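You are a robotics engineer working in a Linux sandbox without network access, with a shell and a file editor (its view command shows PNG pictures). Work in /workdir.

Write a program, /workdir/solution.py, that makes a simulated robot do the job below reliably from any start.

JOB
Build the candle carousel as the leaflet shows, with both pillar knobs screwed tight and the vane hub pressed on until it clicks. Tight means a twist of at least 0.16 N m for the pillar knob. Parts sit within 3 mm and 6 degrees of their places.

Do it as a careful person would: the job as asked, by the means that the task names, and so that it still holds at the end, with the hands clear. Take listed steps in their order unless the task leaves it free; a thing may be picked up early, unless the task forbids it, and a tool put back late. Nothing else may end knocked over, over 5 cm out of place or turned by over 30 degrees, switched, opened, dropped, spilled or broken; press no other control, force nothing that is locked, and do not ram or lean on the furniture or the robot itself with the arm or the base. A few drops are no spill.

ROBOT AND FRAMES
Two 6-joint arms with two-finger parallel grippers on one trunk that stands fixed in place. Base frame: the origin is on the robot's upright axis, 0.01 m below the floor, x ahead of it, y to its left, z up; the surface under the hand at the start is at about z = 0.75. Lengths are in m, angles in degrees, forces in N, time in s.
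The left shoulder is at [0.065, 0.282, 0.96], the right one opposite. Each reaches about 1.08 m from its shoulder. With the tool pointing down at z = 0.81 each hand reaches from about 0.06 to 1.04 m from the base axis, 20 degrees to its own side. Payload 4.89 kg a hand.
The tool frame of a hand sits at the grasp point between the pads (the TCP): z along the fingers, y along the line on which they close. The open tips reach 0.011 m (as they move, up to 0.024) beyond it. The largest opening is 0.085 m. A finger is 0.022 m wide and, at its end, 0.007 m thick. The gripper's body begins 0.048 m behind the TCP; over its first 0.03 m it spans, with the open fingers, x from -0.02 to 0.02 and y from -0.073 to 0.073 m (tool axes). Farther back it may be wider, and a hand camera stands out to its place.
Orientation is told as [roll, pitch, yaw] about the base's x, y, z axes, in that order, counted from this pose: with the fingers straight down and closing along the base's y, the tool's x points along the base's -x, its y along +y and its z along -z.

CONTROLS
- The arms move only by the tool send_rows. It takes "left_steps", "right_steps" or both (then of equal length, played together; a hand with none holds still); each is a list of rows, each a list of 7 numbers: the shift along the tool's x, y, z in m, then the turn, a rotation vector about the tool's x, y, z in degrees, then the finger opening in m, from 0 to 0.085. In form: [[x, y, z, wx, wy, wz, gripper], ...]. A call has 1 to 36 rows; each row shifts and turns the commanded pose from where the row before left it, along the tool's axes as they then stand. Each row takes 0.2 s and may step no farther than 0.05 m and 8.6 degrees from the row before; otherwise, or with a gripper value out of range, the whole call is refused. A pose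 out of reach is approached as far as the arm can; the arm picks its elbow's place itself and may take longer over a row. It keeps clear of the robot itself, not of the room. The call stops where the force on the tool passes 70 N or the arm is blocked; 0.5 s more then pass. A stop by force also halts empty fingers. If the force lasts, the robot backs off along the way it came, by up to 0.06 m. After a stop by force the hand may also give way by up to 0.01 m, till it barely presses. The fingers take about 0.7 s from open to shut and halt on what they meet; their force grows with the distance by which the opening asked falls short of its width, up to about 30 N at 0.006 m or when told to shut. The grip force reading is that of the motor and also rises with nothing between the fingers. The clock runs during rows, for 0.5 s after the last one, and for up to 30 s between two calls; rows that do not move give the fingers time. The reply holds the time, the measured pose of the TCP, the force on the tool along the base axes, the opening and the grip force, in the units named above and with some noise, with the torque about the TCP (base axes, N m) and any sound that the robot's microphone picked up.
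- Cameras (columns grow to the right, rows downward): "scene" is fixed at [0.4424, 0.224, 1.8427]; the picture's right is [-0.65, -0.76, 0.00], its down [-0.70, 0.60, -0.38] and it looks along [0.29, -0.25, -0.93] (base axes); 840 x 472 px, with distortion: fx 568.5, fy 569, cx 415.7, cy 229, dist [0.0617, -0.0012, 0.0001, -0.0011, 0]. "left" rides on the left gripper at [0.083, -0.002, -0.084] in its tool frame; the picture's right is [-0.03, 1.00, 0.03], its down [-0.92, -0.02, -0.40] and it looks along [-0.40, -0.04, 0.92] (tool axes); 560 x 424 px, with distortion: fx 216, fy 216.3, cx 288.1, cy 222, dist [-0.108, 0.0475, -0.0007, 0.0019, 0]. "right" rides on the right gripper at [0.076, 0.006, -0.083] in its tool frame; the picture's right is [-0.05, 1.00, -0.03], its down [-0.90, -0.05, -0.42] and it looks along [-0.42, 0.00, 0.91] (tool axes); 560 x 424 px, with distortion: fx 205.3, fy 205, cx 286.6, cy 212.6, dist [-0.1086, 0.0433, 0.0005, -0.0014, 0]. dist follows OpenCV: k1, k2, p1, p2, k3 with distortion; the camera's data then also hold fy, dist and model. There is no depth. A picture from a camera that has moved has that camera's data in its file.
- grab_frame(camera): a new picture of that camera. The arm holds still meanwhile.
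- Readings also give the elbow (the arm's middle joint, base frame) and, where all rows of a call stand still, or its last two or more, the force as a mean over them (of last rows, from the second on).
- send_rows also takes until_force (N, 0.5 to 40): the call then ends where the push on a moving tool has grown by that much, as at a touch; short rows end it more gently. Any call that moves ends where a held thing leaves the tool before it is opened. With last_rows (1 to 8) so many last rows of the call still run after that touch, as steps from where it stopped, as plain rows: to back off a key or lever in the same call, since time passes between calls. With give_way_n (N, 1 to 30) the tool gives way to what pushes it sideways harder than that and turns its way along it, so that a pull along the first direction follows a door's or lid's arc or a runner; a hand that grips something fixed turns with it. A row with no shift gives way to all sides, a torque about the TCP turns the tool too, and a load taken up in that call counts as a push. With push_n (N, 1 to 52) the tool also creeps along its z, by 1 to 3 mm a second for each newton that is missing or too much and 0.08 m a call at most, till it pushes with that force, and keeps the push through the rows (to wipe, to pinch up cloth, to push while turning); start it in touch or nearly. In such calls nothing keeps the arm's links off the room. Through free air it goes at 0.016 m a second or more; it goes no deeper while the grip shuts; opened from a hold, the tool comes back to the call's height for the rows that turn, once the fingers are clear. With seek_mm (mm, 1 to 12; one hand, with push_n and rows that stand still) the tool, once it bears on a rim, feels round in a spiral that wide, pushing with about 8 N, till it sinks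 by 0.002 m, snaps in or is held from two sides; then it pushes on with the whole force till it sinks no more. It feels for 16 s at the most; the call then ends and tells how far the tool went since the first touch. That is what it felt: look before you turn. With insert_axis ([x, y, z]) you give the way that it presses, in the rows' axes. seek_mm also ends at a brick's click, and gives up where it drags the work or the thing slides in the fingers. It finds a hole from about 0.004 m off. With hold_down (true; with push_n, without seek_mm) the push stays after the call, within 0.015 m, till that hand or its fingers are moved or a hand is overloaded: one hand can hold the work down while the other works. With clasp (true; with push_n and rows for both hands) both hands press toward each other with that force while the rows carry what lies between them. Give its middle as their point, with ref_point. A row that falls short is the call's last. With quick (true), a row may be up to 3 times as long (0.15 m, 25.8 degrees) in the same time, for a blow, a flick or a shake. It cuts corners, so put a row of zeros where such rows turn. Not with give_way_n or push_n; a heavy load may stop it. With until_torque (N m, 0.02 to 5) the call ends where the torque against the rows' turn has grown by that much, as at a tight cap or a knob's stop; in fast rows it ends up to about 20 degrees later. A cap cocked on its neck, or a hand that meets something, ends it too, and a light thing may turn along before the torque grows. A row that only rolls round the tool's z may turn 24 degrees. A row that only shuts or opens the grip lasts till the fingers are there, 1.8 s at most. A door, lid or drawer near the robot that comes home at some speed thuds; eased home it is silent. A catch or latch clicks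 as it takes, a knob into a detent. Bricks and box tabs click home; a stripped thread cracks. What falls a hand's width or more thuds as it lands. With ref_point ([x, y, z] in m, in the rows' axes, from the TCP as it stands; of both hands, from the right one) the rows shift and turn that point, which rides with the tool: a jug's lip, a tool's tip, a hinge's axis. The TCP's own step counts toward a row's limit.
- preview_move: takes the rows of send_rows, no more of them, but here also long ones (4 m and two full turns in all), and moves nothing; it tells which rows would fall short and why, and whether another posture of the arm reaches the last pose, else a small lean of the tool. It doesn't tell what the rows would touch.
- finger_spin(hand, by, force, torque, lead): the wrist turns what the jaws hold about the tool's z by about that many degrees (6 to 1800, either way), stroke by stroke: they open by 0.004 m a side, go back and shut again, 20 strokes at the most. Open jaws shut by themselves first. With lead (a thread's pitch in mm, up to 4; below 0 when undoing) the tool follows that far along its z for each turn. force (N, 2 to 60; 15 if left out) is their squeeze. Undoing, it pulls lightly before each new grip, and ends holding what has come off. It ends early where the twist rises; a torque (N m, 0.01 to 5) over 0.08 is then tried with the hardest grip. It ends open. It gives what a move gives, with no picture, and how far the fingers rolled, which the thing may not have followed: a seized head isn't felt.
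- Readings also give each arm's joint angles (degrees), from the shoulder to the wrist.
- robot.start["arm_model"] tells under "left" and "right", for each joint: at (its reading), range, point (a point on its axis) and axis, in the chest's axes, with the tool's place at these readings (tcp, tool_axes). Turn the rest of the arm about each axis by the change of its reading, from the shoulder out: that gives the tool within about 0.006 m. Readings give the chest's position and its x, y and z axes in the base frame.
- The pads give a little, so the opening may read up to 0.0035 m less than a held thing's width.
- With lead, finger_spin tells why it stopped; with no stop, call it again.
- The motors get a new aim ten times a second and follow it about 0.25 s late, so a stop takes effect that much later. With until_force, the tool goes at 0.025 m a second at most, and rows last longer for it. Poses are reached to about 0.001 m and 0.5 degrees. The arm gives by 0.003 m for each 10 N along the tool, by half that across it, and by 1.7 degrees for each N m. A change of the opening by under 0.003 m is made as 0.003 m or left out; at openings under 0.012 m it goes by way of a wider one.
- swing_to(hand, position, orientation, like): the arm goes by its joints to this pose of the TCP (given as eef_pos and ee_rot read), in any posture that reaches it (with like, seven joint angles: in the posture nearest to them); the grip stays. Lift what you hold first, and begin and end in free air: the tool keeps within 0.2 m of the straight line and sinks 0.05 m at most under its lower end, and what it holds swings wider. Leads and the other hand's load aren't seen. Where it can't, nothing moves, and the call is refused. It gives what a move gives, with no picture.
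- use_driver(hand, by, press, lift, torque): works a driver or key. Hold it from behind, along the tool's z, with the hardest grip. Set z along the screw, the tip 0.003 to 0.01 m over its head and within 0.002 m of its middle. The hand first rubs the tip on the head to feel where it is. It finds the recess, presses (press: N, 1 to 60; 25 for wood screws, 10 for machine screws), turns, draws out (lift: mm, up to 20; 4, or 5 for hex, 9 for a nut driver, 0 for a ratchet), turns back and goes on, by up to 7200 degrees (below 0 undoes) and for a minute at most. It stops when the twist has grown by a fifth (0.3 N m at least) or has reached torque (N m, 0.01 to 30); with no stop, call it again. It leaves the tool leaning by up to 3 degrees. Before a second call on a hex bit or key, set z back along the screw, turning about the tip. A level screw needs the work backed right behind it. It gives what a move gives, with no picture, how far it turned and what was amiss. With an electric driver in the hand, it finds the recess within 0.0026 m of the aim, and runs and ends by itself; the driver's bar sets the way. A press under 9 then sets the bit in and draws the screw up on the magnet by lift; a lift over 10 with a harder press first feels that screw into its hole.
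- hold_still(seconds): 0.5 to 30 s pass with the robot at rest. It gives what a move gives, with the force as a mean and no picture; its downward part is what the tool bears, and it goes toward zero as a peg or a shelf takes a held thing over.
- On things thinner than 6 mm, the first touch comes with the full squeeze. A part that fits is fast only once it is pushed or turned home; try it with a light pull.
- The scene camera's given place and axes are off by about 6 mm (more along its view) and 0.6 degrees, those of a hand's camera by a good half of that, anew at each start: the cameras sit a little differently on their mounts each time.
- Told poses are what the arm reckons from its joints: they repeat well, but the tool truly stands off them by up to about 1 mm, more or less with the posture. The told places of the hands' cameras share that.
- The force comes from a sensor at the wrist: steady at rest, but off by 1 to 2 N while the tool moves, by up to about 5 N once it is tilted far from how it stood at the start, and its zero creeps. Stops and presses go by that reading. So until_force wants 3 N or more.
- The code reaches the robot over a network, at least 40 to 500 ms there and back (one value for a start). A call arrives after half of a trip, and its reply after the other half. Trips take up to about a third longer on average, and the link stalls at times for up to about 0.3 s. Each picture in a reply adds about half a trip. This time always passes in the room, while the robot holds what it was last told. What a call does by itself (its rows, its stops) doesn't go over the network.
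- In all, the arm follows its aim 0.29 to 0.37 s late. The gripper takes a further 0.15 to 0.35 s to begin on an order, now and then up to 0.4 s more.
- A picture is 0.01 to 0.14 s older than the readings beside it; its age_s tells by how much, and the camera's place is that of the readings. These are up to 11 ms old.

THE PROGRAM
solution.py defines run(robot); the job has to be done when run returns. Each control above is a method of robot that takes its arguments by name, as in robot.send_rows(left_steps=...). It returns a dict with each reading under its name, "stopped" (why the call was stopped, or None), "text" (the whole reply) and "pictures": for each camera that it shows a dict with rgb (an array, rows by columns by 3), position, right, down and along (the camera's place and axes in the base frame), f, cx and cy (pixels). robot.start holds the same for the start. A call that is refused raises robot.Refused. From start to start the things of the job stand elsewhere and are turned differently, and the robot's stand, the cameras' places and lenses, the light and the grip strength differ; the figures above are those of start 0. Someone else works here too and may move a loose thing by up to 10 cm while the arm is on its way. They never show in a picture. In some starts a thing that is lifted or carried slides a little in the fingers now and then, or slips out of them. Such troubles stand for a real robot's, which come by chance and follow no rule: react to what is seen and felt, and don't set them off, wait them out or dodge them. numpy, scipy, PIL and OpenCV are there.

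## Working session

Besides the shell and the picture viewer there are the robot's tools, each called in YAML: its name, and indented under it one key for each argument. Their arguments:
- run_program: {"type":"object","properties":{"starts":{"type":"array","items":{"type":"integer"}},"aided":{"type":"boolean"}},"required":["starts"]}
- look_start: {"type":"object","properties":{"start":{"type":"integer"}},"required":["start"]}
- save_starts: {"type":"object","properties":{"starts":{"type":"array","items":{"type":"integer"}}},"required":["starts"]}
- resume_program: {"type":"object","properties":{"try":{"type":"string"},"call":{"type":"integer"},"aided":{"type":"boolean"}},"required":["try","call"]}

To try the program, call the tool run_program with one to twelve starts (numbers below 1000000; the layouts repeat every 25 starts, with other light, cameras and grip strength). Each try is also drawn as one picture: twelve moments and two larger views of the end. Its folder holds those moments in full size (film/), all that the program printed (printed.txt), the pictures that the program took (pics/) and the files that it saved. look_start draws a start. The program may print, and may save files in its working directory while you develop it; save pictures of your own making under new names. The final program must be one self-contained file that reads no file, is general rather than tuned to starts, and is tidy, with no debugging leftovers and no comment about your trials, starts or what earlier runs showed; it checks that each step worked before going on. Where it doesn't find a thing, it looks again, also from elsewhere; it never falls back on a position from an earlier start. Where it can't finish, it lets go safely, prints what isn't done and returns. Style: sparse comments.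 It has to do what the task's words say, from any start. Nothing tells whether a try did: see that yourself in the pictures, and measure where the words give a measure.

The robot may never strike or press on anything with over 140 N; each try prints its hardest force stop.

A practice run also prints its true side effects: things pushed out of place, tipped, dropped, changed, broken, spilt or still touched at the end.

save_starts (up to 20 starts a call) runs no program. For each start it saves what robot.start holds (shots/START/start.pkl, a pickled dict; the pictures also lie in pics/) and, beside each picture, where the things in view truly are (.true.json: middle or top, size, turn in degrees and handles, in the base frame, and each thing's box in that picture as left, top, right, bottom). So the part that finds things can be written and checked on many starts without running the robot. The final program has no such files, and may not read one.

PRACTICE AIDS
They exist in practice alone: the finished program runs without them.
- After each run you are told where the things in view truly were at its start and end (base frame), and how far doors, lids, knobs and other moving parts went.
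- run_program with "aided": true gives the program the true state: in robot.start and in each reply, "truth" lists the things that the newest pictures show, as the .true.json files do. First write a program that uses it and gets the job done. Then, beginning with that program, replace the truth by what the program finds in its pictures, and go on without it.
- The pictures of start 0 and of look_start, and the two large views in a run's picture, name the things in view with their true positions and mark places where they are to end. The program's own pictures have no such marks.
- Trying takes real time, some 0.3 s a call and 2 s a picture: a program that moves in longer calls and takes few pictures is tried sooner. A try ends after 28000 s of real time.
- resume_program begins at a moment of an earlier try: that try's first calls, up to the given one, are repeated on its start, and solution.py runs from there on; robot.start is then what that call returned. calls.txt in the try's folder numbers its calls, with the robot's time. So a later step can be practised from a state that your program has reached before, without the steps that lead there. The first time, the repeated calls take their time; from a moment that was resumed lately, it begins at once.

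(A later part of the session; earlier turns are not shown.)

```bash
cd /workdir; for r in 016 018 019; do sed -n '/^def run/,$p' runs/${r}_start0/solution.py | cut -c1-250; cut -c1-200 runs/${r}_start0/printed.txt | tail -14; done; sed -n '/^def run/,$p' runs/014_start0/solution.py | grep -n give_way | cut -c1-300; grep -h "row's line" runs/*/printed.txt | head -2
```

```text
def run(robot):
    a,l=setup(robot)
    B=Thing('base',pz(.8143,-.0002,0,-61.4)); T=Thing('turntable',pz(.8143,-.0002,.022,-31.9,2.5,-1))
    jgo(l,tool_pose((.6,.45,1.0),0,.3))
    t=Thing('crossbar',pz(.6857,.0605,0,-101.1)); pick(a,t,Gr(t,.026,78.9,0),.04,FL)
    goal=B.pose@frame(Z*.134); tip=apply(T.pose,Z*.158); g1=shifted(goal,(tip-goal[:3,3])*(1,1,0))
    over(a,g1@inverse(t.local),.24); jgo(l,aimat(l,B.place+Z*.15,.27,-30,55)); hover(a,t,g1,.050); look(a); look(l); prof(a,t,g1,.050,.026,.002); hover(a,t,goal,.026); show(a,'centred'); look(a); look(l)
    prof(a,t,goal,.026,-.004,.0015); look(l); leave(a,t,.04)
    for k,p in enumerate((pz(.6346,-.3444),pz(.8038,-.3212))):
        t=Thing('knob',p); pick(a,t,Gr(t,.026,29,0),.045,h=.22)
        goal=frame(apply(B.pose,(RODS[k]+Z*146)*MM)); over(a,goal@inverse(t.local),.22); hover(a,t,goal,.014); look(a); prof(a,t,goal,.014,-.002,fmax=5); look(l)
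        if k==0:
            for i in range(2):
                r=robot.finger_spin(hand='right',by=1800,force=15,torque=.25,lead=2); a.read(r); a.aim=a.pose; a.grip=a.opening; print(r['t'],r['stopped']); show(a,'spin'); look(l)
                if r['stopped']: break
        else:
            for i in range(4):
                a.set_grip(.036); a.follow([a.aim@frame(turn=-Z*20*DEG*(j+1)) for j in range(6 if i==0 else 12)]); a.set_grip(0); s=''
                for j in range(8):
                    a.move(a.aim@frame(turn=Z*30*DEG)); s+=f'{(a.pose[2,3]-TZ)*1e3:.1f}:{a.force[2]:.1f}/{a.torque[2]:.2f} '
                    if a.force[2]<1: a.shift(-Z*.0006)
                    if abs(a.torque[2])>.2: break
                print(s,flush=True); look(l)
                if abs(a.torque[2])>.2: break
        leave(a,t,.04)
knob fit 0.87 [0.0547 0.0744 0.    ]
pick [ 0.6348 -0.3447  0.7754] F [ 0.4 -0.7  1. ] [0.07 0.08 0.  ] g 0.0252  
knob [-0.2  0.9 14.1]: 12.7:0.3 12.0:0.0 11.0:0.4 9.9:0.4 8.8:0.6 7.6:0.4 6.7:0.7 5.9:-0.2(0,-2) 5.8:2.9 5.8:4.5 5.8:6.5 
354.9 None
spin [ 0.8497 -0.066   0.9238] F [ 0.3 -0.2  1. ] [ 0.03  0.07 -0.01] g 0.0381  ['fingers rolled: 1060.0', 'strokes: 7']
417.5 None
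spin [ 0.8499 -0.0668  0.9202] F [ 0.6 -0.2  0.9] [ 0.03  0.1  -0.01] g 0.0381  ['fingers rolled: 900.0', 'strokes: 6']
knob fit 0.85 [ 0.1455 -0.1521  0.    ]
pick [ 0.8042 -0.3216  0.7754] F [ 0.7 -0.7  1.2] [ 0.09  0.1  -0.01] g 0.0249  
knob [ 0.  -0.7 13.7]: 12.2:-0.3 11.3:-0.2 10.6:0.0 9.5:0.4 9.3:2.0 9.0:4.3 5.8:-2.9 5.9:-0.2 5.8:2.2 5.8:4.3 5.8:5.9 
174.2:0.9/-0.01 174.0:1.8/0.00 173.9:1.3/-0.01 173.9:1.3/0.01 173.8:1.2/0.00 173.8:1.0/0.00 173.7:1.3/0.00 173.6:1.4/0.01 
173.6:1.3/0.01 173.6:1.0/0.00 173.5:0.9/-0.01 173.4:1.0/0.00 173.3:0.7/0.00 173.2:3.5/0.00 173.1:3.9/0.02 173.0:3.9/0.01 
172.2:1.0/0.01 172.1:0.9/-0.01 172.0:0.8/-0.01 171.7:3.9/0.01 171.6:4.0/-0.02 171.8:4.0/0.02 171.7:3.2/-0.02 171.7:2.4/0.01 
171.1:0.9/0.00 171.0:1.1/-0.01 171.0:1.3/0.01 170.9:1.0/0.02 170.9:0.8/0.01 170.6:3.1/0.01 170.5:2.8/0.00 170.4:1.4/0.00 
def run(robot):
    a,l=setup(robot)
    B=Thing('base',pz(.8143,-.0002,0,-61.4)); T=Thing('turntable',pz(.8143,-.0002,.022,-31.9))
    C=Thing('crossbar',B.pose@frame(Z*.134)); T.attach(B); C.attach(B)
    for k in(0,1):
        t=Thing('knob',frame(apply(B.pose,(RODS[k]+Z*146)*MM)))
        def see(): r=refine(t,[look(l)],[.0003,.0003,.004,0,0,0],[C]); print('knob z',round((t.place[2]-TZ)/MM-146,2),round(r,2))
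        see(); a.grip=.04; G=Gr(t,.027,60,0); over(a,t.pose@G,.22); a.move(t.pose@G); a.trim(np.zeros(3),t.place)
        for i in range(2):
            r=robot.finger_spin(hand='right',by=1800,force=15,torque=.24,lead=1.25); a.read(r); a.aim=a.pose; a.grip=a.opening; print(r['t'],r['stopped'],eul(a.pose)); show(a,'spin')
            if r['stopped'] or r['fingers rolled']<800: break
        see(); print(refine(B,[look(a),look(l)],FL,[T,C]),B.place,eul(B.pose))
        if k==1:
            jgo(a,tool_pose(a.aim[:3,3],100*DEG)); a.set_grip(0); s=''
            for j in range(20):
                a.move(a.aim@frame(turn=Z*1.5*DEG)); s+=f'{a.torque[2]:.2f}({a.force[0]:.0f},{a.force[1]:.0f}) '+('CRACK' if 'crack' in a.text else '')
            print(s); show(a)
        leave(a,t,.04)
    print(refine(B,[look(a),look(l)],[.02,.02,0,0,0,.3],[T,C],reaches=(30,20,15,10,8,6,4,3,2,2)),B.place,eul(B.pose))
    t=Thing('hub',pz(.7155,-.2403,0,34.2)); a.grip=.085; over(a,t.pose@Gr(t,.1,29,0),.23); a.move(t.pose@Gr(t,.12,29,0)); v=look(a)
    c=v.rgb.astype(float); m=np.uint8((c[...,0]>2*c[...,1])&(c[...,0]>130)); n,lb,st,ce=cv2.connectedComponentsWithStats(m); i=1+st[1:,4].argmax(); p=v.at_height(ce[i],TZ+.015)[0]
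    best=[]
    for y in(0,20,40):
        t.pose=pz(*p[:2],0,y); best.append((refine(t,[v],[.005,.005,0,0,0,.3],reaches=(10,8,6,4,3,2,2)),t.place.tolist(),eul(t.pose)[2]))
    print(max(best))
spin [ 0.849  -0.0657  0.9221] F [-0.4 -0.2  0.9] [ 0.03 -0.03 -0.02] g 0.0381 to the torque asked for ['fingers rolled: 224.0', 'strokes: 4', 'stopped: the twist at the wrist rose to the torque asked
knob z -1.87 0.52
0.4966243760451293 [ 0.8134 -0.0011  0.7498] [  0.    0.  -60.1]
knob z 2.58 0.45
667.8 None [-179.9    0.7   50.1]
spin [0.7783 0.0638 0.9222] F [-0.5 -0.3  0.8] [ 0.03 -0.06 -0.03] g 0.0375  ['fingers rolled: 1090.0', 'strokes: 7']
692.3 the twist at the wrist rose to the torque asked for [-179.8    0.   151.3]
spin [0.7775 0.0647 0.9221] F [-0.5 -0.8  1. ] [ 0.11 -0.05  0.01] g 0.0381 to the torque asked for ['fingers rolled: 130.0', 'strokes: 3', 'stopped: the twist at the wrist rose to the torque asked fo
knob z -1.66 0.42
0.5370658574920257 [0.813  0.0003 0.7498] [  0.    0.  -60.8]
0.05(-1,-1) 0.00(-1,-0) 0.02(-1,-0) 0.07(-1,-0) 0.16(0,0) 0.18(-0,0) 0.26(-1,-0) 0.29(-1,-0) 0.32(-1,-0) 0.27(-1,-1) 0.26(-0,-1) 0.22(-1,-1) 0.24(-1,-0) 0.20(-0,-0) 0.17(-0,-1) 0.15(-0,-1) 0.13(0,-0) 
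 [0.7774 0.0651 0.9219] F [-1.2 -1.   1.3] [ 0.1  -0.14  0.09] g 0.0252  
0.5025621377841211 [0.8132 0.0002 0.7498] [  0.    0.  -62.1]
(np.float64(0.8406181932448034), [0.7154850320178475, -0.2404393334493448, 0.7498], np.float64(34.0))
def run(robot):
    a,l=setup(robot)
    B=Thing('base',pz(.8132,.0002,0,-61.3)); T=Thing('turntable',pz(.8132,.0002,.022,-31.9))
    t=Thing('knob',frame(apply(B.pose,(RODS[1]+Z*144.5)*MM)))
    a.grip=.04; G=Gr(t,.027,100,0); over(a,t.pose@G,.22); a.move(t.pose@G); a.trim(np.zeros(3),t.place); a.set_grip(0); s=''
    for j in range(24):
        a.move(a.aim@frame(turn=Z*2.5*DEG)); s+=f'{a.torque[2]:.2f}/{a.opening*1e3:.1f} '+('CRACK' if 'crack' in a.text else '')
    print(s); show(a); leave(a,t,.04)
    t=Thing('hub',pz(.7155,-.2404,0,34)); pick(a,t,Gr(t,.040,29,0),.04,FL,h=.24)
    print(refine(T,[look(l)],[0,0,0,.003,.003,.3],[B],axes=frame(T.place)),eul(T.pose))
    goal=frame(B.place+Z*.18,Z*34*DEG); over(a,goal@inverse(t.local),.24); hover(a,t,goal,.004); look(a); look(l); prof(a,t,goal,.004,-.04,.0015,fmax=48); show(a,'pressed'); look(l); a.shift(Z*.008); leave(a,t,.04); look(l); look(a)
0.07/25.2 -0.03/24.9 0.07/24.9 0.19/24.3 0.25/24.9 0.30/24.9 0.23/25.2 0.23/25.2 0.20/25.2 0.16/25.2 0.13/25.2 0.10/25.2 0.08/25.2 0.06/24.9 0.01/24.9 0.15/24.3 0.19/24.3 0.28/24.9 0.28/24.9 0.20/25.2
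 [0.7783 0.0643 0.9207] F [ 0.4 -0.8 -1. ] [ 0.03 -0.09  0.18] g 0.0252  
hub fit 0.88 [-0.1553  0.2311  0.    ]
pick [ 0.7155 -0.241   0.789 ] F [-0.9 -0.4  0.9] [ 0.06 -0.12 -0.02] g 0.0141  
0.5699096108548422 [  0.1  -0.2 -33.3]
hub [-0.  -0.9  4.1]: 2.8:0.2 1.8:0.6 0.1:1.4 0.1:4.4 0.1:6.0 0.1:9.5 0.1:11.5 0.1:14.2 -0.1:16.3 0.1:20.3 0.1:21.6 0.0:24.3 0.0:26.4 0.0:30.4 0.0:31.7 -0.1:35.0 -0.1:36.7 -0.1:38.4 -0.2:41.6 -0.2:43.
pressed [0.8133 0.0005 0.9688] F [-2.8 -1.  48.4] [ 0.1   0.07 -0.03] g 0.0141  
19:        if k: a.shift(-Z*.135,.005,until_force=8,give_way_n=2)
touch 36.9 [0.6404, -0.4306, 0.7735] [0.1, 0.0, 0.1] [-0.1, 1.2, 1.6] [-0.09, 0.04, -0.01] 0.0 18.0 stopped in row 7 (right hand): the force on the tool changed by as much as was asked; the commanded pose now lies on the row's line, as far along as the tool got 31.2
stopped in row 7 (right hand): the force on the tool changed by as much as was asked; the commanded pose now lies on the row's line, as far along as the tool got
```

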